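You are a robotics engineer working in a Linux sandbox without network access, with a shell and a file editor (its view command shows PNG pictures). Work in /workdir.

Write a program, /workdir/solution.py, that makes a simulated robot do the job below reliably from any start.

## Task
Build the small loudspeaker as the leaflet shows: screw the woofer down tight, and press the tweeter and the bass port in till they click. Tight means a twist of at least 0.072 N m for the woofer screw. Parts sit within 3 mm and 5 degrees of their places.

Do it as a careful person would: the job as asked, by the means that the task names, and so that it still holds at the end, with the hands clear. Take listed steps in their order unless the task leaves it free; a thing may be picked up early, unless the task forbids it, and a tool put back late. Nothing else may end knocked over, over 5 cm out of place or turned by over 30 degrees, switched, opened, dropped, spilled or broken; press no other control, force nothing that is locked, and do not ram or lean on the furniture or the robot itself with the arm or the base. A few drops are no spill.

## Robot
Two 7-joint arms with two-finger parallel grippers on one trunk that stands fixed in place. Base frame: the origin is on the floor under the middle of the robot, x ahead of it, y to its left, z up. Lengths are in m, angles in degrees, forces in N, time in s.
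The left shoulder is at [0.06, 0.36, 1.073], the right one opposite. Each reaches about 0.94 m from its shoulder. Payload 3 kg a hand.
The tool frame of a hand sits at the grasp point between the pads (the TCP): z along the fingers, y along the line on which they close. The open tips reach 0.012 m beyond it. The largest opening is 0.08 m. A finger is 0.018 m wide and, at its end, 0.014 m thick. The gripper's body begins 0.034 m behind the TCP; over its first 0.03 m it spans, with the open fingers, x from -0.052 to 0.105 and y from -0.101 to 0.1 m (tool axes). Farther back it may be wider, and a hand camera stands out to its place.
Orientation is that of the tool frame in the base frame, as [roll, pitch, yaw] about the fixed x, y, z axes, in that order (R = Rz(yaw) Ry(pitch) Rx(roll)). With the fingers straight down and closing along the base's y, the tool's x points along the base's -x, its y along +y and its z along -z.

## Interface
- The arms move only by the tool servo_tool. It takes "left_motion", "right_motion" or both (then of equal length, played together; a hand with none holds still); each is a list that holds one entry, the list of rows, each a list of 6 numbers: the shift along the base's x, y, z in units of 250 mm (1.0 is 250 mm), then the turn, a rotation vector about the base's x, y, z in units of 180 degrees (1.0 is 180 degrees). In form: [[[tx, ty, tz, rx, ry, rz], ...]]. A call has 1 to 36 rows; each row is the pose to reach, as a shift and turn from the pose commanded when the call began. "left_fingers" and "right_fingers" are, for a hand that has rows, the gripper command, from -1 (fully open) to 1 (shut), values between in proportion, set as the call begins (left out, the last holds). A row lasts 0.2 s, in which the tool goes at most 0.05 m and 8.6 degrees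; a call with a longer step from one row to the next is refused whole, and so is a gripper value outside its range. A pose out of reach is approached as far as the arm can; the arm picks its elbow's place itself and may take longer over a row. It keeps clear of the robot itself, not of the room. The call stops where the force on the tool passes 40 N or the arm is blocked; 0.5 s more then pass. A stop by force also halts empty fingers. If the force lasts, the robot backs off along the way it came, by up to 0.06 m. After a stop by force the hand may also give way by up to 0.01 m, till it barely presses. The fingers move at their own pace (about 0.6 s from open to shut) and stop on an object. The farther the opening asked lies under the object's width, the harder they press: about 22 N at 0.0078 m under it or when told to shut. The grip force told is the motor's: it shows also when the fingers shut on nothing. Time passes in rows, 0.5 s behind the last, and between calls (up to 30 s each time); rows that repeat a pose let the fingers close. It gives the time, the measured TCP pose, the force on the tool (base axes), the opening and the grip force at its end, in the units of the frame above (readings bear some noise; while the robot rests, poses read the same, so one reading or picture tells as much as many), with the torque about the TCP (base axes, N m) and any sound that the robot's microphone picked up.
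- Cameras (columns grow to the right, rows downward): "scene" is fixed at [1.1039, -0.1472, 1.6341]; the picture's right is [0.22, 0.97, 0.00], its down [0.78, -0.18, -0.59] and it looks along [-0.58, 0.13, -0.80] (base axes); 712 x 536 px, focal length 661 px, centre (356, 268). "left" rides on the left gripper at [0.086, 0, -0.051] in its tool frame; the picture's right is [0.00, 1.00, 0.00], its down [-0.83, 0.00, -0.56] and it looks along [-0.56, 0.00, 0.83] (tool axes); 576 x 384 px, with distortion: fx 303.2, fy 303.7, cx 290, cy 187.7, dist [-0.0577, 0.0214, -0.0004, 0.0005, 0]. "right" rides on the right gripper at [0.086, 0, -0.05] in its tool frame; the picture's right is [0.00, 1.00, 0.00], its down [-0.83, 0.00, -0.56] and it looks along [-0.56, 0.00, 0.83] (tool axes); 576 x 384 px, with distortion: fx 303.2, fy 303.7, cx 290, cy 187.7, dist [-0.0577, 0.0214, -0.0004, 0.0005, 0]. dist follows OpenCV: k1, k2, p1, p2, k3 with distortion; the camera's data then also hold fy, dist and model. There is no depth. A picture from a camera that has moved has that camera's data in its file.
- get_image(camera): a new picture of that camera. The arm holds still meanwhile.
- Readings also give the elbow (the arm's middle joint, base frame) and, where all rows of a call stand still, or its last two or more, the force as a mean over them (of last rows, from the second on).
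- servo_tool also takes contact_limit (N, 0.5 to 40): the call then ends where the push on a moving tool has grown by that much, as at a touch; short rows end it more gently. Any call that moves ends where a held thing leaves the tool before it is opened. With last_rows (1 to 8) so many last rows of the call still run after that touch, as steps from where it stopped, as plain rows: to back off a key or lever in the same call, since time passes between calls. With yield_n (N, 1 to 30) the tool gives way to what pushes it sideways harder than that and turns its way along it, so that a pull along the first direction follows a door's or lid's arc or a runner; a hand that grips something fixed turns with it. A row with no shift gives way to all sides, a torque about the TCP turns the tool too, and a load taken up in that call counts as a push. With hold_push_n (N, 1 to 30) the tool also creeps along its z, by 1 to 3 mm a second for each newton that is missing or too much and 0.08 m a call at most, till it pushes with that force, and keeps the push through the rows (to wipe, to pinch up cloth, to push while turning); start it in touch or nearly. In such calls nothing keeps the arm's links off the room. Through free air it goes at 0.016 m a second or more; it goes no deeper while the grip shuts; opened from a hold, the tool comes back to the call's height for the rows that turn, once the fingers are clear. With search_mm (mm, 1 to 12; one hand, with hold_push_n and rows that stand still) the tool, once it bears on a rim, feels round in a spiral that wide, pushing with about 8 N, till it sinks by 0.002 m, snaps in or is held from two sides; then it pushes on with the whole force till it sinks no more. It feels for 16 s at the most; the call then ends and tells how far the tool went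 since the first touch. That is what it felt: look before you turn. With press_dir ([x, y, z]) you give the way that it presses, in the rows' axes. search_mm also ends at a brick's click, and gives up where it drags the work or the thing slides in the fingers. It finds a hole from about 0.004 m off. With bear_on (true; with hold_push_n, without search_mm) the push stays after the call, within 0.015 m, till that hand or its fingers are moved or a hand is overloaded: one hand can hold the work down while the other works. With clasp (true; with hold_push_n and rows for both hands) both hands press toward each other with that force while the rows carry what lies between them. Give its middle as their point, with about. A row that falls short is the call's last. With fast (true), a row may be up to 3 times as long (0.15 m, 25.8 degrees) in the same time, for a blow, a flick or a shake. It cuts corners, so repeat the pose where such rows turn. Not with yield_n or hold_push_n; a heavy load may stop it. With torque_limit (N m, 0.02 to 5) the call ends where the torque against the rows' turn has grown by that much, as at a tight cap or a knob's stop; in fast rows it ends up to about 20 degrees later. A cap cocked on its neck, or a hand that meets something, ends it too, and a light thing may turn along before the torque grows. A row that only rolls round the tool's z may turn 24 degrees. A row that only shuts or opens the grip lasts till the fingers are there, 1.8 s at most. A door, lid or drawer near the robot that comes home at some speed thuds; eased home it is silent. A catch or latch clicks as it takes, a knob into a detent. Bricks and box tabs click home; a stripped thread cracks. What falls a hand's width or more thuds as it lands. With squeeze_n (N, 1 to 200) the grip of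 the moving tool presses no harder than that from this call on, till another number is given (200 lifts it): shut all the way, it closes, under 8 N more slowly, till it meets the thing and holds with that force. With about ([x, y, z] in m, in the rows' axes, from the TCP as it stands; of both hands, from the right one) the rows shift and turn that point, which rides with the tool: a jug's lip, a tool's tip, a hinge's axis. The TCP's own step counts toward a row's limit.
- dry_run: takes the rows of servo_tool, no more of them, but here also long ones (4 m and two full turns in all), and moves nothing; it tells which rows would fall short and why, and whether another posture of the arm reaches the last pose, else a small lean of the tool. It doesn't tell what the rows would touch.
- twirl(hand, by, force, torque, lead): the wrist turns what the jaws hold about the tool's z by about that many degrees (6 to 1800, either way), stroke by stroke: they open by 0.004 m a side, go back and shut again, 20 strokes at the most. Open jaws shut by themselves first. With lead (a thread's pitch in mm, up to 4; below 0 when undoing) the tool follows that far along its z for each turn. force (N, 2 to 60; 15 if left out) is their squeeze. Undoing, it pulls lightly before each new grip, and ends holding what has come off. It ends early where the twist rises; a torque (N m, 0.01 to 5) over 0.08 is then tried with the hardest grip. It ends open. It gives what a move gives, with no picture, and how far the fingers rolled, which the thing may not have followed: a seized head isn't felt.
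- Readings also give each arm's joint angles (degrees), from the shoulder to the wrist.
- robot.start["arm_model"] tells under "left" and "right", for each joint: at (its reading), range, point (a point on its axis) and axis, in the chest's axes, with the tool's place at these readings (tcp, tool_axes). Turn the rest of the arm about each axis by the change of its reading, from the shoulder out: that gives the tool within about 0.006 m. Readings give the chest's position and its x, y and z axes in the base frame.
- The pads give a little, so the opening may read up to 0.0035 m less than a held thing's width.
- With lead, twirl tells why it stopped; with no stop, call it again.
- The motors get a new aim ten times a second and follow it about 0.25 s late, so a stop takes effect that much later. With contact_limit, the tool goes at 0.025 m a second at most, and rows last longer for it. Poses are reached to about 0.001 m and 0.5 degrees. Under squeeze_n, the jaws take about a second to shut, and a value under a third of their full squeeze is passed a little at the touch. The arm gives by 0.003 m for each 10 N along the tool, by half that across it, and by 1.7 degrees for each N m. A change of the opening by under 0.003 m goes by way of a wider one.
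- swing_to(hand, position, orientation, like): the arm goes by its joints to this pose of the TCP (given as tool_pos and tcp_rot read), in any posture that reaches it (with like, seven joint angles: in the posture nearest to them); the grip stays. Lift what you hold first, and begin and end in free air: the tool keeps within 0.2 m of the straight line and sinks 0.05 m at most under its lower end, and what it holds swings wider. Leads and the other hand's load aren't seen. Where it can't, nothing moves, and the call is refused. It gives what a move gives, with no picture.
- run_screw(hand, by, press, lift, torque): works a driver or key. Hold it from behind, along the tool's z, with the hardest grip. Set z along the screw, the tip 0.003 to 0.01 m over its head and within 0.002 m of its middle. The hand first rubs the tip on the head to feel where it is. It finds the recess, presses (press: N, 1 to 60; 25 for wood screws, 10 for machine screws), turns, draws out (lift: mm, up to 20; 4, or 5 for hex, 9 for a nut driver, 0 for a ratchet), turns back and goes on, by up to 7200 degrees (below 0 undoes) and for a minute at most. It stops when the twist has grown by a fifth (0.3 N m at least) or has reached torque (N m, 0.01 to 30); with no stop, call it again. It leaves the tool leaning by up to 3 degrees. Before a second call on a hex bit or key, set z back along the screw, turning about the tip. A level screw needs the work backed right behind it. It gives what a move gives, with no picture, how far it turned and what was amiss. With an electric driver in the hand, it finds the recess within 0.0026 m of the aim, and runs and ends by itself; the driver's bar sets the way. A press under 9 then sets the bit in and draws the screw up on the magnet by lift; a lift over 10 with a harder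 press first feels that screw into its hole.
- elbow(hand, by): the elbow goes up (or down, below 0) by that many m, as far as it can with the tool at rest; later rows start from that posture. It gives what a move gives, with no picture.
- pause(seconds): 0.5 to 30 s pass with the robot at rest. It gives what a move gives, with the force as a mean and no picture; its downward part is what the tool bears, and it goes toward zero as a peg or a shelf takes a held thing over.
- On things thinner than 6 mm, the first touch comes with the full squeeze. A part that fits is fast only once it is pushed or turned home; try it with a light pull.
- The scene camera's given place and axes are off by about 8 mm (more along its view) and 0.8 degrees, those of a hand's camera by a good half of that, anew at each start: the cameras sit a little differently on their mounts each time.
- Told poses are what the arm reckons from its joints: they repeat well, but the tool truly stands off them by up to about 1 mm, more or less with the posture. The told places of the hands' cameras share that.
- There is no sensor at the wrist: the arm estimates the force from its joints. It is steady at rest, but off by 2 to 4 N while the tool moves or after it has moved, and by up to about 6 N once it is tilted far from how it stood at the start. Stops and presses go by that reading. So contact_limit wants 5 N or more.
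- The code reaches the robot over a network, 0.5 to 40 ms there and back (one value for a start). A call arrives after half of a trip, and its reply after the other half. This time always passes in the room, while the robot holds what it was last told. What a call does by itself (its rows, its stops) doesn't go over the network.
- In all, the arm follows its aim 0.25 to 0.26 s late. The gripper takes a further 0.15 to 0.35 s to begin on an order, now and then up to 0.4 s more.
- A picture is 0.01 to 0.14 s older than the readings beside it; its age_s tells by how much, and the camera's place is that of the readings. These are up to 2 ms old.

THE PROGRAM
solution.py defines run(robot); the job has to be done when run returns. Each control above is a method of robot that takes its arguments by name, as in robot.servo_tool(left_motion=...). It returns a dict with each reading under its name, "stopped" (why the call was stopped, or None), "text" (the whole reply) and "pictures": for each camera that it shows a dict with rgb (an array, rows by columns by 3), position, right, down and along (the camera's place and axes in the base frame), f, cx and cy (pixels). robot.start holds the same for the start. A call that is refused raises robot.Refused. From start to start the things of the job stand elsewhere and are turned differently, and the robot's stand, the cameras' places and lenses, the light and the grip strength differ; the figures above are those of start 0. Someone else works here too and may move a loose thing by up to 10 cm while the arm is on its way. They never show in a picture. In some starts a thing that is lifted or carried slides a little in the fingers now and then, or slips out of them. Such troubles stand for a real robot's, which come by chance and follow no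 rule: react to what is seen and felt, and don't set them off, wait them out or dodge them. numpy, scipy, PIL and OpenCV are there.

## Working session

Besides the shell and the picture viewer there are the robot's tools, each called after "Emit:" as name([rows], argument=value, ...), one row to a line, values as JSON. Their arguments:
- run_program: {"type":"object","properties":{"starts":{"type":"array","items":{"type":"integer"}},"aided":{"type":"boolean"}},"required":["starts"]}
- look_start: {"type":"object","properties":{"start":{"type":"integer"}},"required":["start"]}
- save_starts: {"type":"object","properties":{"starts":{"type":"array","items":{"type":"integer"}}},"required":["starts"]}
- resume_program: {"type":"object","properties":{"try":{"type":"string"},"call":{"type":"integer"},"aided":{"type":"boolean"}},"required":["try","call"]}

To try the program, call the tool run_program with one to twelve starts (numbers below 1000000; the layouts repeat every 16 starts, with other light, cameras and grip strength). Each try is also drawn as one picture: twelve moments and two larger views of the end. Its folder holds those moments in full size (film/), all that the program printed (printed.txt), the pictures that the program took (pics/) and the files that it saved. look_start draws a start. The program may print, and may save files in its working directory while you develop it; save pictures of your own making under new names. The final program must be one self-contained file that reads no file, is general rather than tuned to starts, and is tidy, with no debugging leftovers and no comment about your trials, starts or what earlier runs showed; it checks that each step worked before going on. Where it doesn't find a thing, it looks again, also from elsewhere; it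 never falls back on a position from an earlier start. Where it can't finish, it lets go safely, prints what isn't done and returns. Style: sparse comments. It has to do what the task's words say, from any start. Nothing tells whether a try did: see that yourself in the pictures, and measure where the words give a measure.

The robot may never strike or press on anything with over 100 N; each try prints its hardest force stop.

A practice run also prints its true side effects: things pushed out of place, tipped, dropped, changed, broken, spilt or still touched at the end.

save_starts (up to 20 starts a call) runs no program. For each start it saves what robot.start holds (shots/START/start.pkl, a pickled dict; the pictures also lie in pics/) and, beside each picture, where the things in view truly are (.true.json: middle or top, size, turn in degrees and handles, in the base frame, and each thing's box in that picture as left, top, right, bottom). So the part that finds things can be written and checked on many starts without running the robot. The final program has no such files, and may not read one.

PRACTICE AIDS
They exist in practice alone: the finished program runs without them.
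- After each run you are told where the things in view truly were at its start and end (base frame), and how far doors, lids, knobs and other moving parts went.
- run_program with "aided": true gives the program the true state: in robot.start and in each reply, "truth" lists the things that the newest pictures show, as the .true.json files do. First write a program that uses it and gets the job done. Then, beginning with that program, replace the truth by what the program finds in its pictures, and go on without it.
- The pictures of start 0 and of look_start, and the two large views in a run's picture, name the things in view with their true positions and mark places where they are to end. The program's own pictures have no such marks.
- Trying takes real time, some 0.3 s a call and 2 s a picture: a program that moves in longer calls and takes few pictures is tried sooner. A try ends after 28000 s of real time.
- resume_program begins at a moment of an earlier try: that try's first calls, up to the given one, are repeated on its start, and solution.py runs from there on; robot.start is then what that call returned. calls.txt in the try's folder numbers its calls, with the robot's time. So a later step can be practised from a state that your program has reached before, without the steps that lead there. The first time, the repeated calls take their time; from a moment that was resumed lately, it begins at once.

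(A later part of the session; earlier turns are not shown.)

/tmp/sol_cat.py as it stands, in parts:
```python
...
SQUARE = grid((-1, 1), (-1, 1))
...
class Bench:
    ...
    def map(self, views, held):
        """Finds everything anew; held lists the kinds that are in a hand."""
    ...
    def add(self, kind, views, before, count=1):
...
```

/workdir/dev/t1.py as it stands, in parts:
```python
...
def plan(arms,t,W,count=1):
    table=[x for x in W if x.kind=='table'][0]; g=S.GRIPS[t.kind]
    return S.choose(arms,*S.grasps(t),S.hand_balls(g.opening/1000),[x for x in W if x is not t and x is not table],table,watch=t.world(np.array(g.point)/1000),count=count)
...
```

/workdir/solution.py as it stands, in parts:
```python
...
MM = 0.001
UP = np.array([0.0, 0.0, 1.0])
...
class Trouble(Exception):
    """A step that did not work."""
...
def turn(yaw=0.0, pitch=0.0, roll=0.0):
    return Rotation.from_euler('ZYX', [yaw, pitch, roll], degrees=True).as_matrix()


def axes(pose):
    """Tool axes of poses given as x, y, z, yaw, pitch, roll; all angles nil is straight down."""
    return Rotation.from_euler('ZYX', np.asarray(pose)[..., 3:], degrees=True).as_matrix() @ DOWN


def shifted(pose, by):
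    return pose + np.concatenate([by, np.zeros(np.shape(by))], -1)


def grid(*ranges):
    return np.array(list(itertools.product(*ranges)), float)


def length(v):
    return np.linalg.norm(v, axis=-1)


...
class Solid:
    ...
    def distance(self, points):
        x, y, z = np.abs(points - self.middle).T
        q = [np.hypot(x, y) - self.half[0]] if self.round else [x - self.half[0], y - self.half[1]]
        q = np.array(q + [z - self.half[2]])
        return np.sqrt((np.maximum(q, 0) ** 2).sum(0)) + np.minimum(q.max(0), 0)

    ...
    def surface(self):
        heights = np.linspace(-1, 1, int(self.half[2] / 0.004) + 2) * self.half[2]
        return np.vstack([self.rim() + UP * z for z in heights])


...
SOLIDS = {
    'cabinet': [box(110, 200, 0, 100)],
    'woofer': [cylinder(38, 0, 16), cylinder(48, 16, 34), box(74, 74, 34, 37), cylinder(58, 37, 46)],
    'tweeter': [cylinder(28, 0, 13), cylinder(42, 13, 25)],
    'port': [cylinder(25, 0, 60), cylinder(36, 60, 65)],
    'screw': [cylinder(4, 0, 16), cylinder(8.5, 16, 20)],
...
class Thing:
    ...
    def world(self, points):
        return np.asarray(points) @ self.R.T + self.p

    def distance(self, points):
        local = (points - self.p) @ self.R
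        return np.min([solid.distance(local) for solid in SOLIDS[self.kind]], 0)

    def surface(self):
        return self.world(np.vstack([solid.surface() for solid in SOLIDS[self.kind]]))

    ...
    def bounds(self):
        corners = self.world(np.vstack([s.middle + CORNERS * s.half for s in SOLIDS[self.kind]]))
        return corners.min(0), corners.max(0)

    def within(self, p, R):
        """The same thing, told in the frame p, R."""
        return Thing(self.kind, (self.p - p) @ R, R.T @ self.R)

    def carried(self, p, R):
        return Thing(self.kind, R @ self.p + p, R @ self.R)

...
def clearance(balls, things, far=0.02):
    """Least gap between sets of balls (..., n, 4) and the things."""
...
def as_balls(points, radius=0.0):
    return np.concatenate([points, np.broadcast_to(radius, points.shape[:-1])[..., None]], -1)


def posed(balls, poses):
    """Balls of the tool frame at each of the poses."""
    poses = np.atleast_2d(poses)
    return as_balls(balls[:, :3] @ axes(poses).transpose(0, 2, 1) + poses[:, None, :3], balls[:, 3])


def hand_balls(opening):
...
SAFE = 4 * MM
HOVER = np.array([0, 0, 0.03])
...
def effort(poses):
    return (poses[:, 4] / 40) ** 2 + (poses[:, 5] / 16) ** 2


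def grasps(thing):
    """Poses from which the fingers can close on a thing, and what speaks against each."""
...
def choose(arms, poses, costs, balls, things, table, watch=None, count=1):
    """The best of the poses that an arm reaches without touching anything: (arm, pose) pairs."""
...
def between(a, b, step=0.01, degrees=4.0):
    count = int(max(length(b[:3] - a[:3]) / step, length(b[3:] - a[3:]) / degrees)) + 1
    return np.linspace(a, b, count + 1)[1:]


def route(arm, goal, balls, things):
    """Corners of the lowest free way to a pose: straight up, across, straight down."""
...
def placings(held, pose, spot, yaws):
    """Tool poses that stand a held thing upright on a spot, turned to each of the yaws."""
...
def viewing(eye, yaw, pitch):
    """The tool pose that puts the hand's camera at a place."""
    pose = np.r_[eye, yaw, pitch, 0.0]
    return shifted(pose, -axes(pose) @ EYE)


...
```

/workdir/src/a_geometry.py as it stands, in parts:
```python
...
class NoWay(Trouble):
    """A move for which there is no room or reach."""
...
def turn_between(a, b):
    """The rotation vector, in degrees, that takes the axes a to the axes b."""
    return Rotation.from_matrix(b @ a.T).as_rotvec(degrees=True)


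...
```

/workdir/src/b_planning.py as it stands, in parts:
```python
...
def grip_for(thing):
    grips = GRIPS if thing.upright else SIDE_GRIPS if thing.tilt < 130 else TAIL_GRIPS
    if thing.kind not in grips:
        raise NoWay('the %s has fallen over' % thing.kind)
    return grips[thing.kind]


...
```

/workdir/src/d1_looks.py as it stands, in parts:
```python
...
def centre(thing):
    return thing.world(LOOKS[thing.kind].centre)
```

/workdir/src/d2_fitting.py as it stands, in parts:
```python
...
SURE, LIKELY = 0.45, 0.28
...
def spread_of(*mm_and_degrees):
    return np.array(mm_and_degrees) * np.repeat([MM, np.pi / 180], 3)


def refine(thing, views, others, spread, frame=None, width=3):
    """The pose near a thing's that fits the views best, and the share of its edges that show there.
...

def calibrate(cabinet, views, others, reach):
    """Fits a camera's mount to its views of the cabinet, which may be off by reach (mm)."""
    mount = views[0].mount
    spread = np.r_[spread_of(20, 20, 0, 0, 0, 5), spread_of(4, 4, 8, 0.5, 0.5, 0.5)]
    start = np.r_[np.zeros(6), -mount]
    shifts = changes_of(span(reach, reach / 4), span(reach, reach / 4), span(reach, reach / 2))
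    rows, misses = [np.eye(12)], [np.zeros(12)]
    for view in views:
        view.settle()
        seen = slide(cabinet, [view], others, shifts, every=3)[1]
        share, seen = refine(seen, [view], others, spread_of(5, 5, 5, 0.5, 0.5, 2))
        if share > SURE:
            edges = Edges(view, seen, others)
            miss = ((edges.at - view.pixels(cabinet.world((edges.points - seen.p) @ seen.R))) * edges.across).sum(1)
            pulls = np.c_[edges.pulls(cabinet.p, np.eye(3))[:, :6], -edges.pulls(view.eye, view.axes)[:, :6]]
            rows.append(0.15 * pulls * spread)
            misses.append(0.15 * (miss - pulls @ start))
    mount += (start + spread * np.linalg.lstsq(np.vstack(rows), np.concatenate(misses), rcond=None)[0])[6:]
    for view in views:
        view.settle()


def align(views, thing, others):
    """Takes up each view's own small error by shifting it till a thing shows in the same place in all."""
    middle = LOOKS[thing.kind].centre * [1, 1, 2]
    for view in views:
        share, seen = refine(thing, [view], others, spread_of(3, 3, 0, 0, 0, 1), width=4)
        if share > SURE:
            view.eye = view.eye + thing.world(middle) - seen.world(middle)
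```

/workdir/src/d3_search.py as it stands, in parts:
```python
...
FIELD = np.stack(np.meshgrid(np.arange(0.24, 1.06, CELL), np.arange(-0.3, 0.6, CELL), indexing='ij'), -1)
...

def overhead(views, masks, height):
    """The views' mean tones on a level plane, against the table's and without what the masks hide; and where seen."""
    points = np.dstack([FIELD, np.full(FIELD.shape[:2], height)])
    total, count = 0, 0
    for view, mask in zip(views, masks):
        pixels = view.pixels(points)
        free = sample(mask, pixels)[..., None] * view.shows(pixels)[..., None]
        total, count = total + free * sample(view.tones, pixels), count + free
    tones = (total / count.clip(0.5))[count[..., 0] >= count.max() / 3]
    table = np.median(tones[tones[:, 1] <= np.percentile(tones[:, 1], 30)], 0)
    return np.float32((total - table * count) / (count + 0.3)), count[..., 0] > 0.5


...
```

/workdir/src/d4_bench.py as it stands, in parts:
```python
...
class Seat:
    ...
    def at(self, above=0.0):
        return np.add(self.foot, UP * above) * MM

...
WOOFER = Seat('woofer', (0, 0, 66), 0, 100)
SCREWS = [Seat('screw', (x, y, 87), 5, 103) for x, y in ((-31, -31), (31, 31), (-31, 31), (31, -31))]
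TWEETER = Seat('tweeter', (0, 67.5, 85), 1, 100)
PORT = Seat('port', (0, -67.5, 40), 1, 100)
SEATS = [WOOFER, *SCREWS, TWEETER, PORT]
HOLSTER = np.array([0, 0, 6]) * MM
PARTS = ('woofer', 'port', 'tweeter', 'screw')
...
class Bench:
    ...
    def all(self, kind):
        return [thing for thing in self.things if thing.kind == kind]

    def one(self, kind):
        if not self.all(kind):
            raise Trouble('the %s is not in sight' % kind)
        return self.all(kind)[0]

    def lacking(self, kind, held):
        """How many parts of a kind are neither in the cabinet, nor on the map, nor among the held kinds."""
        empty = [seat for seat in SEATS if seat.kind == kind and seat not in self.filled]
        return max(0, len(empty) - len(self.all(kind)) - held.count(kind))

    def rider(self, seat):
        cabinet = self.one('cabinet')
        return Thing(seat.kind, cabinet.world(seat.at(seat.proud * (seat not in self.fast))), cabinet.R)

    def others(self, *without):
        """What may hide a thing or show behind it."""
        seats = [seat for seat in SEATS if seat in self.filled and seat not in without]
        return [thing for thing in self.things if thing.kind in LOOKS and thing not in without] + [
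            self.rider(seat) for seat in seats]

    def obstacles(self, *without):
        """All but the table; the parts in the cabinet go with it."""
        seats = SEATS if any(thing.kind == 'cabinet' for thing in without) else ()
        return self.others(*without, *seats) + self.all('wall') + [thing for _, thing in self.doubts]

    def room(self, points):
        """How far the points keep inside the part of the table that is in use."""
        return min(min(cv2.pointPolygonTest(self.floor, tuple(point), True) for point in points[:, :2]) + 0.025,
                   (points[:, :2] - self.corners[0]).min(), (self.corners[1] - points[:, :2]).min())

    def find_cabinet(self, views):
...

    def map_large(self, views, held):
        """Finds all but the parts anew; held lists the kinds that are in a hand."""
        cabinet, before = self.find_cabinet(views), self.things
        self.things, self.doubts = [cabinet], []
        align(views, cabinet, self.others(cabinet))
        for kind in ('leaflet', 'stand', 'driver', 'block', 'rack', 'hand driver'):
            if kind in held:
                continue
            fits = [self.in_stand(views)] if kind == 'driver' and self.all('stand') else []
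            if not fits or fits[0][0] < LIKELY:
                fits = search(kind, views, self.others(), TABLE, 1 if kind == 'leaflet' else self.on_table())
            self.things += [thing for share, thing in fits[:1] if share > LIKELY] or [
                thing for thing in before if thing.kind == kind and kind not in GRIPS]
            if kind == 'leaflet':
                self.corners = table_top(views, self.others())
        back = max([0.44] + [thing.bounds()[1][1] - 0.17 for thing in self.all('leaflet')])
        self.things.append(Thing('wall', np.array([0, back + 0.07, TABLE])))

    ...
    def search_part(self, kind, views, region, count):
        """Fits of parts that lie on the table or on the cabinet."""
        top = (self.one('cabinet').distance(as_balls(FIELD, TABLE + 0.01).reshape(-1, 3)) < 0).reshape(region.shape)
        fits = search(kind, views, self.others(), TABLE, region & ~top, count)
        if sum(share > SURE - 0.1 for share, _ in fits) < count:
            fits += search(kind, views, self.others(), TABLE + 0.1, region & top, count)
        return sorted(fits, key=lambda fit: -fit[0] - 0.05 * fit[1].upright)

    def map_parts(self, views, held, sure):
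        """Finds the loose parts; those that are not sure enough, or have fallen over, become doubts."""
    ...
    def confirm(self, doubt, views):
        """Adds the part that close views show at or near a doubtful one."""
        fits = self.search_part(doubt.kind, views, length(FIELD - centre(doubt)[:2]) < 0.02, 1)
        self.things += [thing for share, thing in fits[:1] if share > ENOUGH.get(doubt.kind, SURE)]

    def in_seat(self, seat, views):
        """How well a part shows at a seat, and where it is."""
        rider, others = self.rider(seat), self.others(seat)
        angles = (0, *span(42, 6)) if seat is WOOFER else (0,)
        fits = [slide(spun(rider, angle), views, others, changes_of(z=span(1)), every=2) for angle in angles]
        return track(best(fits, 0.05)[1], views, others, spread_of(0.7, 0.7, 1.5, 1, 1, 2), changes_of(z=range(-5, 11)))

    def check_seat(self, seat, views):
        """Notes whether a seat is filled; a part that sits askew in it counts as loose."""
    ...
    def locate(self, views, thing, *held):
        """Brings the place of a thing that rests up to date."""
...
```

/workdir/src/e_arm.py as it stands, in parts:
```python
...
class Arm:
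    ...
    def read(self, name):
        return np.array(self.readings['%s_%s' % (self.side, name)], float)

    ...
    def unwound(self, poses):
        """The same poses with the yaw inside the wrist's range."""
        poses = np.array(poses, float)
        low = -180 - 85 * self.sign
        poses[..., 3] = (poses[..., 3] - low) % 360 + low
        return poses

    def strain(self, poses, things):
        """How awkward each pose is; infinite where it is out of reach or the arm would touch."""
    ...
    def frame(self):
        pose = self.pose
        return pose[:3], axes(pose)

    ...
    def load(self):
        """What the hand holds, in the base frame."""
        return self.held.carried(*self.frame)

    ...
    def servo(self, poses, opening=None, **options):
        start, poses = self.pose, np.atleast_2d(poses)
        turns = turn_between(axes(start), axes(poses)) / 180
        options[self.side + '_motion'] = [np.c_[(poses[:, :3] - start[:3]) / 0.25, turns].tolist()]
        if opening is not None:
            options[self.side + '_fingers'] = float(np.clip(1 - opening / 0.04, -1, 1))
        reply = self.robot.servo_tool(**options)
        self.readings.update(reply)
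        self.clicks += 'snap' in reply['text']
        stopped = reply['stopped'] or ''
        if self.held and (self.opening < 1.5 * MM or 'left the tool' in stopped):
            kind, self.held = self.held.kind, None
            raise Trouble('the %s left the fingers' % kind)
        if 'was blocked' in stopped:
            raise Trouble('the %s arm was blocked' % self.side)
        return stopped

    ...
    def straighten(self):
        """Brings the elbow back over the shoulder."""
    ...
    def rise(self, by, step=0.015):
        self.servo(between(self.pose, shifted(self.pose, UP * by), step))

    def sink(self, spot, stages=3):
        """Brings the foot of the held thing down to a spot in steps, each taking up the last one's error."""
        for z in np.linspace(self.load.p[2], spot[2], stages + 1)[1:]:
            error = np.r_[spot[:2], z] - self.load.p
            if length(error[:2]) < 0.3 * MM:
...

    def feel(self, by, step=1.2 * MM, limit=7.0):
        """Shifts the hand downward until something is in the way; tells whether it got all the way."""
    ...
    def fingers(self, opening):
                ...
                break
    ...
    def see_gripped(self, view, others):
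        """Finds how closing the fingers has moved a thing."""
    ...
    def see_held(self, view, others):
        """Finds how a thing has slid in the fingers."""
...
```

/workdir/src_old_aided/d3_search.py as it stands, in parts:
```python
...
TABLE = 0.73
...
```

```bash
cd /workdir && sed -i 's/self.opening < 1.5 \* MM or/self.opening < 0.8 * MM or/' src/e_arm.py && python - <<'EOF'
p='/workdir/src/d4_bench.py'; s=open(p).read()
s=s.replace('''        top = (self.one('cabinet').distance(as_balls(FIELD, TABLE + 0.01).reshape(-1, 3)) < 0).reshape(region.shape)
''','''        top = (self.one('cabinet').distance(level_at(TABLE + 0.01).reshape(-1, 3)) < 0).reshape(region.shape)
''')
open(p,'w').write(s)
p='/workdir/src/d3_search.py'; s=open(p).read()
s=s.replace('''def overhead(views, masks, height):''','''def level_at(height):
    return np.insert(FIELD, 2, height, axis=2)


def overhead(views, masks, height):''')
s=s.replace("points = np.dstack([FIELD, np.full(FIELD.shape[:2], height)])","points = level_at(height)")
open(p,'w').write(s)
EOF
cat > src/f_job.py <<'EOF'


# ---------------------------------------------------------------- moving and looking round

PARKED = {'left': [0.50, 0.31, 1.29, 0, 0, 0], 'right': [0.48, -0.38, 1.20, 0, 0, 0]}
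# Where a camera stands beside the cabinet, and the hand's yaw and pitch there.
LOOKOUTS = ((-0.14, 0.11, 15, 15), (0.02, 0.17, 90, 20), (0.14, 0.13, 150, 35), (0.20, 0.02, 180, 42))


class Looker:
    def __init__(self, robot):
        self.robot = robot
        self.readings = dict(robot.start)
        self.arms = [Arm(robot, side, self.readings) for side in ('right', 'left')]
        self.bench = Bench()
        self.calibrated = False
        self.tried = set()
        self.failures = 0

    def held(self):
        return [arm.held.kind for arm in self.arms if arm.held]

    def travel(self, arm, goal, opening=None):
        for other in self.arms:
            if other is not arm:
                self.park(other)
        self.go(arm, goal, opening)

    def go(self, arm, goal, opening=None):
        balls = arm.balls() if opening is None else np.vstack([arm.balls(), hand_balls(opening)])
        things = self.bench.obstacles() + [self.bench.table]
        try:
            corners = route(arm, arm.unwound(goal), balls, things)
        except NoWay:
            arm.move(np.r_[arm.pose[:2], max(arm.pose[2], 1.2), arm.pose[3:]])
            arm.straighten()
            corners = route(arm, arm.unwound(goal), balls, things)
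        if corners[0][2] > arm.pose[2] + MM:
            arm.move(corners[0], step=0.02)
        arm.move(*corners[1:], step=0.025 if arm.held else 0.04, opening=opening)

    def park(self, arm):
        if length(arm.pose[:3] - PARKED[arm.side][:3]) > 0.02:
            self.go(arm, np.array(PARKED[arm.side], float))
            arm.straighten()

    def view_among(self, arms, poses, costs, watch=None):
        """A view from the best of the poses that can be got to; none if there is no such pose."""
        balls = np.vstack([arm.balls() for arm in arms]) + [0, 0, 0, 0.01]
        for arm, pose in choose(arms, poses, costs, balls, self.bench.obstacles(), self.bench.table, watch, 0 * UP, 3):
            with suppress(NoWay):
                self.travel(arm, pose)
                return [arm.view(masked=True)]
        return []

    def view_about(self, arm, target, distance, yaw, pitch):
        changes = grid(range(-30, 31, 10), range(-10, 11, 5), (0, 0.04, 0.08))
        poses = shifted(viewing(target, distance, yaw + changes[:, 0], pitch + changes[:, 1]), UP * changes[:, 2:])
        return self.view_among([arm], poses, length(changes / [15, 10, 0.03]))

    def close_views(self, point, pitch=5):
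        """Two views of a point from close by and from different sides."""
        arms, views = [arm for arm in self.arms if not arm.held], []
        distances, yaws, pitches = grid((0.125, 0.15, 0.18), range(0, 360, 20), range(-25, 36, 10)).T
        poses = viewing(point, distances, yaws, pitches)
        costs = (distances - 0.125) / 0.02 + ((pitches - pitch) / 20) ** 2
        for _ in range(2):
            views += self.view_among(arms, poses, costs, point + UP * 0.01)
            if views:
                arms = [arm for arm in arms if arm.mount is views[0].mount]
                costs = costs + 6 * np.maximum(0, np.cos(np.radians(yaws - arms[0].pose[3])) + 0.5)
        if views:
            self.bench.align(views)
        return views

    def survey(self):
        """Views of the whole table; after each failure they are taken from other places."""
        wider, aside = ((1, 0), (1.3, 0.04), (0.75, -0.05))[self.failures % 3]
        views = self.view_about(self.arms[0], [0.46, aside - 0.02, 1.22], 0, 0, 20)
        if not self.bench.things:
            self.bench.things.append(self.bench.find_cabinet(views))
        middle = self.bench.one('cabinet').p * [1, 1, 0]
        for arm in self.arms:
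            for x, y, yaw, pitch in LOOKOUTS:
                eye = middle + [x * min(wider, 1.1), y * arm.sign * wider, 1.14]
                views += self.view_about(arm, eye, 0, -arm.sign * yaw, pitch)
        return views

    def calibrate(self, views):
        """Finds how each camera sits on its hand; adds the views taken for that."""
        own = {arm: [view for view in views if view.mount is arm.mount] for arm in self.arms}
        for arm in self.arms:
            fit_mount(arm.mount, self.bench.one('cabinet'), own[arm], [], 12)
        self.bench.map_large(views, self.held())
        cabinet = self.bench.one('cabinet')
        for arm in self.arms[::-1]:
            for yaw, pitch in ((170, 25), (90, -5), (0, 25), (-40, 0)):
                own[arm] += self.view_about(arm, cabinet.world([0, 0, 0.1]), 0.17, -arm.sign * yaw, pitch)
            for reach in (6, 2):
                fit_mount(arm.mount, cabinet, own[arm], self.bench.others(cabinet), reach)
        self.calibrated = True
        return sum(own.values(), [])

    def look_round(self):
        bench, views = self.bench, self.survey()
        if not self.calibrated:
            views = self.calibrate(views)
        bench.map_large(views, self.held())
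        bench.map_parts(views, self.held(), 0.4 + 0.15 * max(0, self.failures - 1))
        for seat in SEATS:
            if seat in self.tried - bench.filled and bench.lacking(seat.kind, self.held()):
                bench.check_seat(seat, self.close_views(bench.one('cabinet').world(seat.at(seat.mouth - seat.foot[2]))))
        while bench.doubts:
            share, doubt = bench.doubts[0]
            if bench.lacking(doubt.kind, self.held()):
                close = self.close_views(centre(doubt))
                if close:
                    bench.confirm(doubt, close)
                elif share > LIKELY:
                    bench.things.append(doubt)
            bench.doubts.pop(0)


# ---------------------------------------------------------------- handling

class Handler(Looker):
    def __init__(self, robot):
        super().__init__(robot)
        self.homes = {}

    def ways_to_take(self, thing, things=None, count=1):
        grip = grip_for(thing)
        things = self.bench.obstacles(thing) if things is None else [other for other in things if other is not thing]
        poses, costs = grasps(thing)
        costs = costs + min(self.failures, 2) * (1 + np.cos(np.radians(poses[:, 3] + 137 * self.failures)))
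        return choose(self.arms, poses, costs, hand_balls(grip.opening * MM), things, self.bench.table,
                      thing.world(np.array(grip.point) * MM) + UP * 0.01 * (not thing.upright), count=count)

    def ways_to_drag(self, goal):
        cabinet, ways = self.bench.one('cabinet'), []
        things = self.bench.obstacles(cabinet)
        for arm, pose in self.ways_to_take(cabinet, count=20):
            end = arm.unwound(placings(cabinet.within(pose[:3], axes(pose)), pose, goal.p, [goal.yaw])[0])
            way = between(pose, end)
            if abs(end[3] - pose[3]) < 90 and np.isfinite(arm.strain(way, things)).all() \
                    and clearance(posed(hand_balls(0.03), way), things).min() > 2 * SAFE:
                ways.append((arm, pose))
                if len(ways) > 2:
                    break
        return ways

    def approach(self, thing, ways):
        for arm, pose in ways:
            with suppress(NoWay):
                self.travel(arm, shifted(pose, HOVER), grip_for(thing).opening * MM)
                return arm, pose
        raise NoWay('no way to take the %s' % thing.kind)

    def take(self, thing, drag_to=None):
        grip = grip_for(thing)
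        point = np.array(grip.point) * MM
        for _ in range(3):
            ways = self.ways_to_drag(drag_to) if drag_to else self.ways_to_take(thing, count=6)
            arm, pose = self.approach(thing, ways)
            before = thing.world(point)
            self.bench.locate([arm.view()], thing)
            shift = thing.world(point) - before
            if length(shift) < 3.5 * MM:
                break
        else:
            raise Trouble('the %s does not keep still' % thing.kind)
        goal = pose[:3] + shift
        if arm.feel(goal + UP * 6 * MM - arm.pose[:3], 4 * MM, 9):
            arm.feel(goal - arm.pose[:3], 4 * MM, 9)
        if arm.pose[2] - goal[2] > 1.8 * MM:
            raise Trouble('something is in the way at the %s' % thing.kind)
        arm.fingers(0)
        if not max(grip.width - 4.5, 1) < arm.opening / MM < grip.width + 2:
            arm.fingers(grip.opening * MM)
            raise Trouble('the fingers missed the %s' % thing.kind)
        arm.held = thing.within(*arm.frame)
        arm.held.p[1] -= arm.held.world(point)[1]
        arm.pinch = arm.held.world(point)
        if not drag_to:
            self.bench.things.remove(thing)
            arm.see_gripped(arm.view(), self.bench.others())
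        return arm

    def release(self, arm):
        thing, arm.held = arm.load, None
        arm.fingers(min(0.08, arm.opening + 0.011))
        arm.rise(0.03, 0.01)
        return thing

    def choose_release(self, arm, poses, costs):
        """The best of some poses in which the fingers have room to open, if any."""
        balls = hand_balls(min(0.08, arm.opening + 0.011)) - [0, 0, 0, 2.5 * MM]
        table = replace(self.bench.table, p=self.bench.table.p - UP * 2.5 * MM)
        return [pose for _, pose in choose([arm], poses, costs, balls, self.bench.obstacles(), table)]

    def way_to_place(self, arm, base, spots, yaws, lifts=(0,)):
        """Which spot of a base suits the held thing, at which of the yaws, and how far above it the hand must let go."""
        for lift, (number, spot) in itertools.product(lifts, enumerate(spots)):
            poses = placings(arm.held, arm.pose, base.world(spot) + UP * lift, np.add(yaws, base.yaw))
            for pose in self.choose_release(arm, poses, np.zeros(len(poses))):
                return number, arm.held.carried(pose[:3], axes(pose)).yaw - base.yaw, lift
        raise NoWay('no way to place the %s' % arm.held.kind)

    def aim(self, arm, base, spot, yaw):
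        """Holds a thing upright over a spot of a base, looking at both from close by."""
        for looks in range(4):
            pose = arm.unwound(placings(arm.held, arm.pose, base.world(spot) + UP * 0.014, [base.yaw + yaw])[0])
            off = max(length(pose[:3] - arm.pose[:3]) / (4 * MM), length(turn_between(arm.frame[1], axes(pose))) / 4)
            if looks and off < 1 + looks // 3:
                return arm.move(pose)
            if looks < 3:
                self.travel(arm, pose)
                view = arm.view()
                self.bench.locate([view], base, arm.load)
                arm.see_held(view, self.bench.others())
        raise Trouble('could not line up the %s' % arm.held.kind)

    def insert(self, arm, base, mouth, yaw, depth):
        """Lowers the foot of the held thing that deep into a hole of a base."""
        around = [(0, 0), (1.3, 0), (-1.3, 0), (0, 1.3), (0, -1.3)]
        for offsets in (around, [(0, 0), *SQUARE * 1.2, (2.5, 0), (-2.5, 0)]):
            self.aim(arm, base, mouth, yaw)
            rim = base.world(mouth)
            for x, y in offsets:
                arm.sink(rim + turn(arm.pose[3]) @ [x * MM, y * MM, 2 * MM])
                if arm.feel(UP * (rim[2] - min(depth, 6 * MM) - arm.load.p[2])):
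                    if depth > 7 * MM:
                        arm.feel(UP * (rim[2] - depth - arm.load.p[2]), 3 * MM)
                    if arm.load.p[2] < rim[2] - depth + 8 * MM:
                        return
                arm.rise(rim[2] + 0.011 - arm.load.p[2])
        raise Trouble('the %s did not go in' % arm.held.kind)

    def free_spots(self, thing, things, keep_free=None):
        """Places on the table for a thing, nearest first, out of the way of other things and of some balls."""
        reach = range(-450, 451, 15)
        moves = grid(reach, reach, (0, -90, 90) if thing.kind == 'block' else (0,))
        for x, y, angle in moves[np.argsort(length(moves), kind='stable')]:
            goal = Thing(thing.kind, thing.p + [x * MM, y * MM, 0], turn(angle) @ thing.R)
            if self.bench.room(goal.p[None]) > 0.035:
                outline = goal.outline()
                if clearance(outline, things) > 0.015 and self.bench.room(outline[::4]) > 0.015 \
                        and (keep_free is None or clearance(keep_free, [goal]) > 0.015):
                    yield goal

    def handy_spot(self, thing, things, keep_free=None):
        """The nearest free place from which a thing can be taken again."""
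        spots = itertools.islice(self.free_spots(thing, things, keep_free), 40)
        return next((spot for spot in spots if self.ways_to_take(spot, things)), None)

    def set_down(self, arm, goal, yaws=range(0, 360, 15)):
        """Sets the held thing on the table, as upright as the hand can."""
        poses = placings(arm.held, arm.pose, goal.p, np.add(yaws, goal.yaw))
        if arm.held.kind in PARTS:
            poses = np.vstack([poses, grid((0,), (0,), (0,), range(0, 360, 15), range(-40, 51, 5), (0,))])
        points = arm.held.surface() @ axes(poses).transpose(0, 2, 1)
        low, high = points.min(1), points.max(1)
        poses[:, :3] = goal.p - np.c_[(low + high)[:, :2] / 2, low[:, 2]]
        tilts = np.degrees(np.arccos(np.clip(axes(poses)[:, 2] @ arm.held.R[:, 2], -1, 1)))
        for pose in self.choose_release(arm, poses, tilts):
            self.travel(arm, shifted(pose, UP * 0.015))
            arm.feel(-UP * 0.0155, 2 * MM)
            thing = self.release(arm)
            self.bench.things.append(Thing(thing.kind, np.r_[thing.p[:2], TABLE], turn(thing.yaw)))
            return self.bench.locate([arm.view()], self.bench.things[-1])
        raise NoWay('no way to set the %s down' % arm.held.kind)

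    def drag_cabinet(self, goal):
        cabinet = self.bench.one('cabinet')
        arm = self.take(cabinet, goal)
        try:
            arm.move(arm.unwound(placings(arm.held, arm.pose, goal.p, [goal.yaw])[0]), step=4 * MM)
        finally:
            seen = self.release(arm) if arm.held else goal
            cabinet.p, cabinet.R = np.r_[seen.p[:2], TABLE], turn(seen.yaw)
        self.bench.locate([arm.view()], cabinet)

    def room_plans(self, target):
        """Ways to get at a thing, best first: where the cabinet goes, what else must go and what must stay free."""
        cabinet = self.bench.one('cabinet')
        loose = [thing for thing in self.bench.things if thing.kind in ('port', 'tweeter', 'block')
                 and thing is not target and thing.upright and self.ways_to_take(thing)]
        fixed = self.bench.obstacles(cabinet, target, *loose)
        poses, costs = grasps(target)
        hands = posed(hand_balls(grip_for(target).opening * MM)[::4], poses)
        usable = np.flatnonzero((clearance(hands, fixed) > SAFE + 3 * MM) & (clearance(hands, [self.bench.table]) > MM))
        usable = usable[::len(usable) // 400 + 1]
        if not len(usable):
            return []
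        hands, costs = hands[usable], costs[usable]
        in_way = np.array([clearance(hands, [thing]) < SAFE + 3 * MM for thing in loose], bool).reshape(-1, len(hands))
        plans = []
        reach = range(-90, 91, 15)
        for move in np.zeros((1, 3)) if self.bench.fast else grid(reach, reach, (0, -12, 12, -24, 24)):
            steps = [Thing('cabinet', cabinet.p + [x * MM, y * MM, 0], turn(angle) @ cabinet.R)
                     for x, y, angle in np.outer(np.linspace(0.2, 1, 6), move)]
            swept = np.vstack([step.outline() for step in steps])
            hit, cost = in_way, np.where(in_way.any(0), costs, np.inf)
            if move.any():
                if clearance(swept, fixed + [target]) < 0.01 or self.bench.room(steps[-1].outline()[::4]) < 0.003:
                    continue
                hit = in_way | np.array([clearance(swept, [thing]) < 0.012 for thing in loose], bool)[:, None]
                cost = costs + 2 + length(move * [1, 1, 3]) / 40
            cost = cost + np.array([3 if thing.kind == 'block' else 1.5 for thing in loose]) @ hit
            cost[clearance(hands, steps[-1:]) < SAFE + 6 * MM] = np.inf
            for i in np.argsort(cost)[:1 if move.any() else 30:3]:
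                if np.isfinite(cost[i]):
                    movers = [thing for thing, gone in zip(loose, hit[:, i]) if gone]
                    plans.append((cost[i], steps[-1] if move.any() else cabinet, movers, np.vstack([hands[i], swept])))
        return sorted(plans, key=lambda plan: plan[0])

    def make_room(self, target):
        """Moves what keeps the hands from a thing; tells whether there was a way to."""
        cabinet = self.bench.one('cabinet')
        for _, place, movers, keep_free in self.room_plans(target)[:40]:
            things, goals = self.bench.obstacles(cabinet, *movers) + [place], []
            for thing in movers:
                goals.append(self.handy_spot(thing, things + [cabinet], keep_free))
                if goals[-1] is None:
                    break
                things.append(goals[-1])
            else:
                if self.ways_to_take(target, things) and (movers if place is cabinet else self.ways_to_drag(place)):
                    for thing, goal in zip(movers, goals):
                        self.homes.setdefault(thing.kind, replace(thing))
                        self.set_down(self.take(thing), goal, (0, 180) if thing.kind == 'block' else range(0, 360, 15))
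                    if place is not cabinet:
                        self.homes.setdefault('cabinet', replace(cabinet))
                        self.drag_cabinet(place)
                    return True
        return False


# ---------------------------------------------------------------- the job

class Job(Handler):
    def __init__(self, robot):
        super().__init__(robot)
        self.mapped = self.checked = False
        self.checks = 0
        self.notes = []

    def fetch(self, kind):
        """The arm that holds a thing of a kind, which it takes if need be."""
        for arm in self.arms:
            if arm.held and arm.held.kind == kind:
                return arm
        self.empty_hands()
        for _ in range(2):
            things = self.bench.all(kind) or [self.bench.one(kind)]
            efforts = [effort(ways[0][1][None])[0] if ways else np.inf for ways in map(self.ways_to_take, things)]
            if min(efforts) < np.inf:
                thing = things[np.argmin(efforts)]
                if kind == 'driver' and thing.upright:
                    self.homes[kind] = replace(thing)
                return self.take(thing)
            if not any(map(self.make_room, things)):
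                break
        raise NoWay('no room to take the %s' % kind)

    def empty_hands(self):
        for arm in self.arms:
            if arm.held and arm.held.kind == 'driver':
                self.stow_driver()
            elif arm.held:
                here = Thing(arm.held.kind, np.r_[arm.load.p[:2], TABLE])
                things = self.bench.obstacles()
                goal = self.handy_spot(here, things) or next(self.free_spots(here, things), None)
                if goal is None:
                    raise NoWay('no free place for the %s' % here.kind)
                self.set_down(arm, goal)

    def fit(self, seats):
        """Sets a part into one of the seats."""
        bench, kind = self.bench, seats[0].kind
        arm, cabinet = self.fetch(kind), bench.one('cabinet')
        seats = sorted(seats, key=lambda seat: length(cabinet.world(seat.at()) - arm.pose[:3]))
        yaws = range(0, 360, {'woofer': 90, 'screw': 8}.get(kind, 15))
        lifts = np.arange(2, 8.5) if kind == 'screw' else np.arange(0, 20, 2)
        try:
            number, yaw, lift = self.way_to_place(arm, cabinet, [seat.at(seat.proud) for seat in seats], yaws, lifts * MM)
        except NoWay:
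            self.empty_hands()
            raise
        seat = seats[number]
        self.tried.add(seat)
        self.insert(arm, cabinet, seat.at(seat.mouth - seat.foot[2]), yaw, seat.depth - (lift or -MM))
        held, width, clicks = arm.held, arm.opening, arm.clicks
        self.release(arm)
        view = arm.view()
        bench.locate([view], cabinet)
        bench.check_seat(seat, [view])
        if seat not in bench.filled:
            if kind == 'screw':
                arm.fingers(0)
                arm.held = held if abs(arm.opening - width) < 2.5 * MM else None
            raise Trouble('the %s is not in its place' % kind)

    def press_home(self, seat):
        cabinet = self.bench.one('cabinet')
        self.empty_hands()
        top = seat.at(SOLIDS[seat.kind][-1].surface()[:, 2].max() / MM)
        poses = np.array([[*cabinet.world(top + UP * 0.015), cabinet.yaw + yaw, 0, 0] for yaw in (-90, 90)])
        arms = sorted(self.arms, key=lambda arm: length(arm.pose[:3] - poses[0, :3]))
        ways = [way for arm in arms for way in choose([arm], poses, np.zeros(2), hand_balls(0.022),
                                                      self.bench.obstacles(seat), self.bench.table)]
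        if not ways:
            raise NoWay('no way to press the %s' % seat.kind)
        arm, pose = ways[0]
        self.travel(arm, shifted(pose, UP * 0.017), 0.022)
        self.bench.locate([arm.view()], cabinet)
        clicks = arm.clicks
        arm.feel(cabinet.world(top + UP * 0.017) - arm.pose[:3], 3 * MM)
        for _ in range(12):
            if arm.clicks > clicks or arm.read('wrist_force')[2] > 28 \
                    or arm.servo(np.linspace(arm.pose, shifted(arm.pose, -UP * 1.5 * MM), 4)[1:]):
                break
        arm.rise(0.03)
        if arm.clicks == clicks:
            self.bench.filled.discard(seat)
            raise Trouble('the %s did not click' % seat.kind)
        self.bench.fast.add(seat)

    def run_down(self, arm, head):
        """Leans the driver on a screw, which starts it, and follows till it stalls; tells whether it did."""
        arm.sink(head + UP * 2 * MM)
        arm.feel(-UP * 10 * MM, limit=6)
        top, stops, loaded = arm.pose[2], [], False
        for _ in range(12):
            feed = np.outer(np.arange(1, 31), -UP) * (0.09 if loaded else 0.11) * MM
            loaded = not arm.servo([shifted(arm.pose, by) for by in feed], contact_limit=10 if loaded else 16)
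            sunk = head[2] - arm.load.p[2]
            if sunk > 0.013:
                break
            if not loaded:
                deep = top - arm.pose[2] > 3.2 * MM or sunk > 5.7 * MM
                stops.append((sunk, deep))
                if deep and len(stops) > 1 and stops[-2][1] and sunk - stops[-2][0] < 0.7 * MM:
                    return True
                if len(stops) > 3 and sunk - stops[-4][0] < 0.7 * MM:
                    break
        return False

    def drive(self, seat):
        arm = self.fetch('driver')
        if arm.held.R[2, 2] > -0.96:
            return self.stow_driver()
        cabinet, head = self.bench.one('cabinet'), seat.at(seat.proud + 20)
        yaw = self.way_to_place(arm, cabinet, [head], range(0, 360, 15))[1]
        for _ in range(2):
            self.aim(arm, cabinet, head, yaw)
            stalled = self.run_down(arm, cabinet.world(head))
            arm.rise(0.028)
            if stalled:
                self.bench.fast.add(seat)
                self.checked = False
                return
        self.bench.filled.discard(seat)
        raise Trouble('the driver did not take the screw')

    def stow_driver(self):
        arm, stand = self.fetch('driver'), self.bench.one('stand')
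        home = self.homes.get('driver', stand).yaw - stand.yaw
        for turns in ((0,), (-20, -10, 10, 20), range(0, 360, 15)):
            with suppress(NoWay):
                yaw = self.way_to_place(arm, stand, [HOLSTER], np.add(turns, home))[1]
                break
        else:
            raise NoWay('no way to put the driver back')
        self.insert(arm, stand, UP * 0.07, yaw, 0.07 - HOLSTER[2])
        driver = Thing('driver', stand.world(HOLSTER), turn(self.release(arm).yaw))
        self.bench.things.append(driver)
        self.bench.locate([arm.view()], driver)

    def check_screws(self):
        """Looks at the heads from the side; one that stands proud is to be driven again."""
        bench = self.bench
        views = self.close_views(bench.one('cabinet').world([0, 0, 0.107]), pitch=-15)
        proud = set()
        for seat in SCREWS:
            share, screw = bench.in_seat(seat, views)
            if share > LIKELY and screw.p[2] - bench.rider(seat).p[2] > 1.2 * MM:
                proud.add(seat)
        self.checks += 1
        if self.checks < 3:
            bench.fast -= proud
        elif proud:
            self.notes.append('a screw still looks proud of the woofer')
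        self.checked = True

    def astray(self, kind):
        home = self.homes.get(kind)
        return home and (kind in self.held() or any(
            length(thing.p - home.p) > 0.03 or abs((thing.yaw - home.yaw + 90) % 180 - 90) > 15
            for thing in self.bench.all(kind)))

    def put_back(self, kind):
        home = self.homes[kind]
        if self.failures > 2:
            self.notes.append('the %s is not back in its place' % self.homes.pop(kind).kind)
        elif kind == 'cabinet':
            self.empty_hands()
            self.drag_cabinet(home)
        else:
            things = self.bench.obstacles(*self.bench.all(kind))
            spots = [replace(home, p=home.p + move * MM) for move in grid((0, -8, 8, -16, 16), (0, -8, 8, -16, 16), (0,))]
            spots.sort(key=lambda spot: length(spot.p - home.p) - 5 * clearance(spot.outline(), things, 0.008))
            if clearance(spots[0].outline(), things) < 3 * MM:
                raise NoWay('the place of the %s is taken' % kind)
            self.set_down(self.fetch(kind), spots[0], (0, 180))

    def steps(self):
        """What is left to do, in order: (words, action) pairs."""
        filled, fast = self.bench.filled, self.bench.fast
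        empty = [seat for seat in SCREWS if seat not in filled]
        loose = [seat for seat in SCREWS if seat not in fast]
        stowed = any(driver.upright for driver in self.bench.all('driver'))
        steps = [
            (WOOFER not in filled, 'set the woofer in', lambda: self.fit([WOOFER])),
            (empty, 'put the screws in', lambda: self.fit(empty)),
            (not fast and self.astray('cabinet'), 'put the cabinet back', lambda: self.put_back('cabinet')),
            (loose, 'drive the screws', lambda: self.drive(loose[0])),
            (not stowed, 'put the driver back', self.stow_driver),
            (not self.checked, 'check the screws', self.check_screws),
            (TWEETER not in filled, 'set the tweeter in', lambda: self.fit([TWEETER])),
            (TWEETER not in fast, 'press the tweeter home', lambda: self.press_home(TWEETER)),
            (PORT not in filled, 'set the bass port in', lambda: self.fit([PORT])),
            (PORT not in fast, 'press the bass port home', lambda: self.press_home(PORT)),
            (self.astray('block'), 'put the screw block back', lambda: self.put_back('block')),
        ]
        return [(words, action) for due, words, action in steps if due]

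    def attempt(self, action, *arguments):
        try:
            action(*arguments)
            return True
        except (Trouble, self.robot.Refused, ValueError, IndexError) as trouble:
            print('Setback: %s.' % trouble)
            return False

    def advance(self):
        if not self.mapped:
            self.look_round()
            self.mapped = True
        if self.failures > 2:
            self.empty_hands()
        for _, action in self.steps()[:1]:
            action()

    def let_go(self, arm):
        if arm.held:
            arm.feel(UP * (TABLE - arm.load.bounds()[0][2]), 0.01)
            self.release(arm)

    def build(self):
        for _ in range(60):
            if not self.steps() or self.failures > 6:
                break
            self.mapped = self.attempt(self.advance)
            self.failures = 0 if self.mapped else self.failures + 1
        self.attempt(self.empty_hands)
        for arm in self.arms:
            self.attempt(self.let_go, arm)
        for arm in sorted(self.arms, key=lambda arm: arm.pose[2]):
            self.attempt(self.park, arm)
        undone = [words for words, _ in self.steps()] + self.notes
        print('Not done: %s.' % '; '.join(undone) if undone else 'The loudspeaker is built.')


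def run(robot):
    Job(robot).build()
EOF
python - <<'EOF'
p='/workdir/src/d2_fitting.py'; s=open(p).read()
s=s.replace('''def calibrate(cabinet, views, others, reach):
    """Fits a camera's mount to its views of the cabinet, which may be off by reach (mm)."""
    mount = views[0].mount
''','''def fit_mount(mount, cabinet, views, others, reach):
    """Fits a camera's mount to its views of the cabinet, which may be off by reach (mm)."""
''')
a=s.index('\n\ndef align(')
s=s[:a]
open(p,'w').write(s)
p='/workdir/src/d4_bench.py'; s=open(p).read()
s=s.replace('''    def map_large(self''','''    def align(self, views):
        """Takes up each view's own small error by shifting it till the cabinet shows where the map has it."""
        cabinet = self.one('cabinet')
        for view in views:
            share, seen = refine(cabinet, [view], self.others(cabinet), spread_of(3, 3, 0, 0, 0, 1), width=4)
            if share > SURE:
                view.eye = view.eye + cabinet.p - seen.p

    def map_large(self''')
s=s.replace("        align(views, cabinet, self.others(cabinet))\n","        self.align(views)\n")
open(p,'w').write(s)
EOF
cat > dev/harness.py <<'EOF'


import pickle, sys, traceback, copy
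np.set_printoptions(precision=1, suppress=True, linewidth=200)
KIND={'loudspeaker cabinet':'cabinet','woofer':'woofer','tweeter':'tweeter','bass port':'port','woofer screw':'screw','yellow screwdriver block':'stand','woofer screw block':'block','electric cross screwdriver':'driver'}
MID={'cabinet':.05,'woofer':.023,'tweeter':.0125,'port':.0325,'screw':.01,'stand':.035,'block':.012,'driver':.153}
class Recorder:
    def __init__(s,robot): s._r=robot; s.start=robot.start; s.Refused=robot.Refused; s.n=0; s.k=0; s.job=None; s.truth=[]
    def __getattr__(s,name):
        f=getattr(s._r,name)
        def call(**kw):
            o=f(**kw); s.k+=1; s.truth=o.get('truth') or s.truth
            fr=sys._getframe(1); names=[]
            while fr and fr.f_code.co_name not in('run','advance'): names.append(fr.f_code.co_name); fr=fr.f_back
            tag='<'.join(n for n in names if n not in('servo','view','build','<lambda>','wrapped','attempt','go','view_among'))
            extra=[x[:150] for x in o['text'].split('\n') if x.startswith(('heard','stopped','row','left hand','right hand')) or 'short' in x]
            extra=['touch' if 'as much as was asked' in x else x for x in extra]
            side=kw.get('hand') or ('left' if 'left_motion' in kw else 'right')
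            if name=='get_image':
                s.n+=1; j=s.job
                pickle.dump({'pic':o['pictures'][kw['camera']],'side':kw['camera'],'tag':tag,'call':s.k,'last':{k:v for k,v in {**j.readings,**o}.items() if k not in('pictures','arm_model')},'state':state(j)},open('p%03d.pkl'%s.n,'wb'))
                LOG.write('%d pic %d %s %s\n'%(s.k,s.n,kw['camera'],tag))
            else: LOG.write('%d t%s %s %s %s %s w%s F%s q%s %s\n'%(s.k,o['t'],side[0],tag,o[side+'_tool_pos'],o[side+'_tcp_rot'],o[side+'_grip_width'],o[side+'_wrist_force'],[round(x) for x in o[side+'_joint angles']],extra or ''))
            if set(extra)-{'touch','heard: snap'}: print('  call',s.k,tag[:30],[x[:90] for x in extra])
            LOG.flush()
            return o
        return call
def flat(t): return t and (t.kind,t.p.copy(),t.R.copy())
def state(j):
    b=j.bench; ix=lambda S:sorted(SEATS.index(x) for x in S)
    return dict(things=[flat(t) for t in b.things],filled=ix(b.filled),fast=ix(b.fast),tried=ix(j.tried),corners=b.corners,floor=b.floor,held=[flat(a.held) for a in j.arms],pinch=[a.pinch for a in j.arms],
        mounts=[a.mount.copy() for a in j.arms],homes={k:flat(t) for k,t in j.homes.items()},flags={k:getattr(j,k) for k in('calibrated','failures','mapped','checked','checks')})
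def restore(j,d):
    b=j.bench; T=lambda t:t and Thing(*t); b.things=[T(t) for t in d['things']]; b.corners,b.floor=d['corners'],d['floor']
    b.filled,b.fast,j.tried=({SEATS[i] for i in d[k]} for k in('filled','fast','tried')); j.homes={k:T(t) for k,t in d['homes'].items()}
    for a,h,p,m in zip(j.arms,d['held'],d['pinch'],d['mounts']): a.held,a.pinch=T(h),p; a.mount[:]=m
    for k,v in d['flags'].items(): setattr(j,k,v)
def err(t):
    c=[x for x in REC.truth if KIND.get(x['name'])==t.kind]
    if not c: return '%s at %s tilt %.0f'%(t.kind,t.p*1000,t.tilt)
    m=t.world([0,0,MID[t.kind]]); x=min(c,key=lambda x:length(np.array(x['centre'])-m)); per={'woofer':90,'driver':180}.get(t.kind,180)
    return '%s err %s yaw %.1f tilt %.1f/%s'%(t.kind,(m-x['centre'])*1000,(t.yaw-x['yaw']+per/2)%per-per/2,t.tilt,x.get('tilt',0))
def note(*a): LOG.write('   # '+' '.join(map(str,a))+'\n'); LOG.flush()
def spy(owner,name,after):
    f=getattr(owner,name) if owner else globals()[name]
    def wrapped(*a,**k):
        try: r=f(*a,**k)
        except Exception as e: note(name,'raised',repr(e),'last share %.2f'%SH[0]); raise
        after(r,*a); return r
    if owner: setattr(owner,name,wrapped)
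    else: globals()[name]=wrapped
SH=[0]
def keep(r,*a): SH[0]=r[0]
def setup(robot):
    global LOG,REC
    LOG=open('log.txt','w'); REC=Recorder(robot); job=REC.job=Job(REC)
    spy(None,'refine',keep); spy(None,'track',keep)
    spy(Bench,'locate',lambda r,b,v,t,*h:note('locate %.2f'%SH[0],err(t)))
    spy(Arm,'see_gripped',lambda r,a,*x:note('gripped %.2f'%SH[0],err(a.load),'hand',a.pose[3:]))
    spy(Arm,'see_held',lambda r,a,*x:note('held %.2f'%SH[0],err(a.load)))
    spy(Bench,'in_seat',lambda r,b,s,v:note('in_seat %.2f'%r[0],err(r[1]),'off',(r[1].p-b.rider(s).p)*1000,'%.1f'%r[1].within(b.rider(s).p,b.rider(s).R).yaw))
    spy(Bench,'map_parts',lambda r,b,*a:note('map',[(t.kind,(t.p[:2]*1000).round().tolist()) for t in b.things],'doubts',[(round(s,2),t.kind,(t.p*1000).round().tolist(),round(t.tilt)) for s,t in b.doubts]))
    spy(Bench,'search_part',lambda r,b,k,v,*a:note('search',k,len(v),[(round(s,2),(t.p*1000).round().tolist(),round(t.tilt)) for s,t in r[:6]]))
    spy(Handler,'way_to_place',lambda r,*a:note('place',r))
    spy(Job,'run_down',lambda r,j,a,h:note('run_down',r,'sunk %.1f'%((h[2]-a.load.p[2])*1000)))
    def attempt(self,action,*a):
        try: action(*a); return True
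        except (Trouble,robot.Refused,ValueError,IndexError) as e:
            print('Setback:',repr(e),'call',REC.k,'pic',REC.n,[f.name for f in traceback.extract_tb(e.__traceback__) if f.name not in('wrapped','<lambda>')][2:]); note('SETBACK',repr(e),traceback.format_exc() if not isinstance(e,Trouble) else '')
            if globals().get('STOP_AFTER') is not None and self.failures>=STOP_AFTER: self.failures=99
            return False
    Job.attempt=attempt
    return job
def run(robot):
    job=setup(robot); job.build(); print('calls',REC.k,'t',job.readings['t'])
EOF
cat > mk.sh <<'EOF'
#!/bin/bash
cd /workdir
case $1 in
 dev) cat src/*.py dev/harness.py $2 > solution.py;;
 final) cat src/*.py > solution.py;;
esac
python -m py_compile solution.py && wc -l solution.py
EOF
echo "STOP_AFTER=1" > /tmp/stop1.py; ./mk.sh dev /tmp/stop1.py; python -m pyflakes solution.py 2>/dev/null | head
```

```text
1844 solution.py
```

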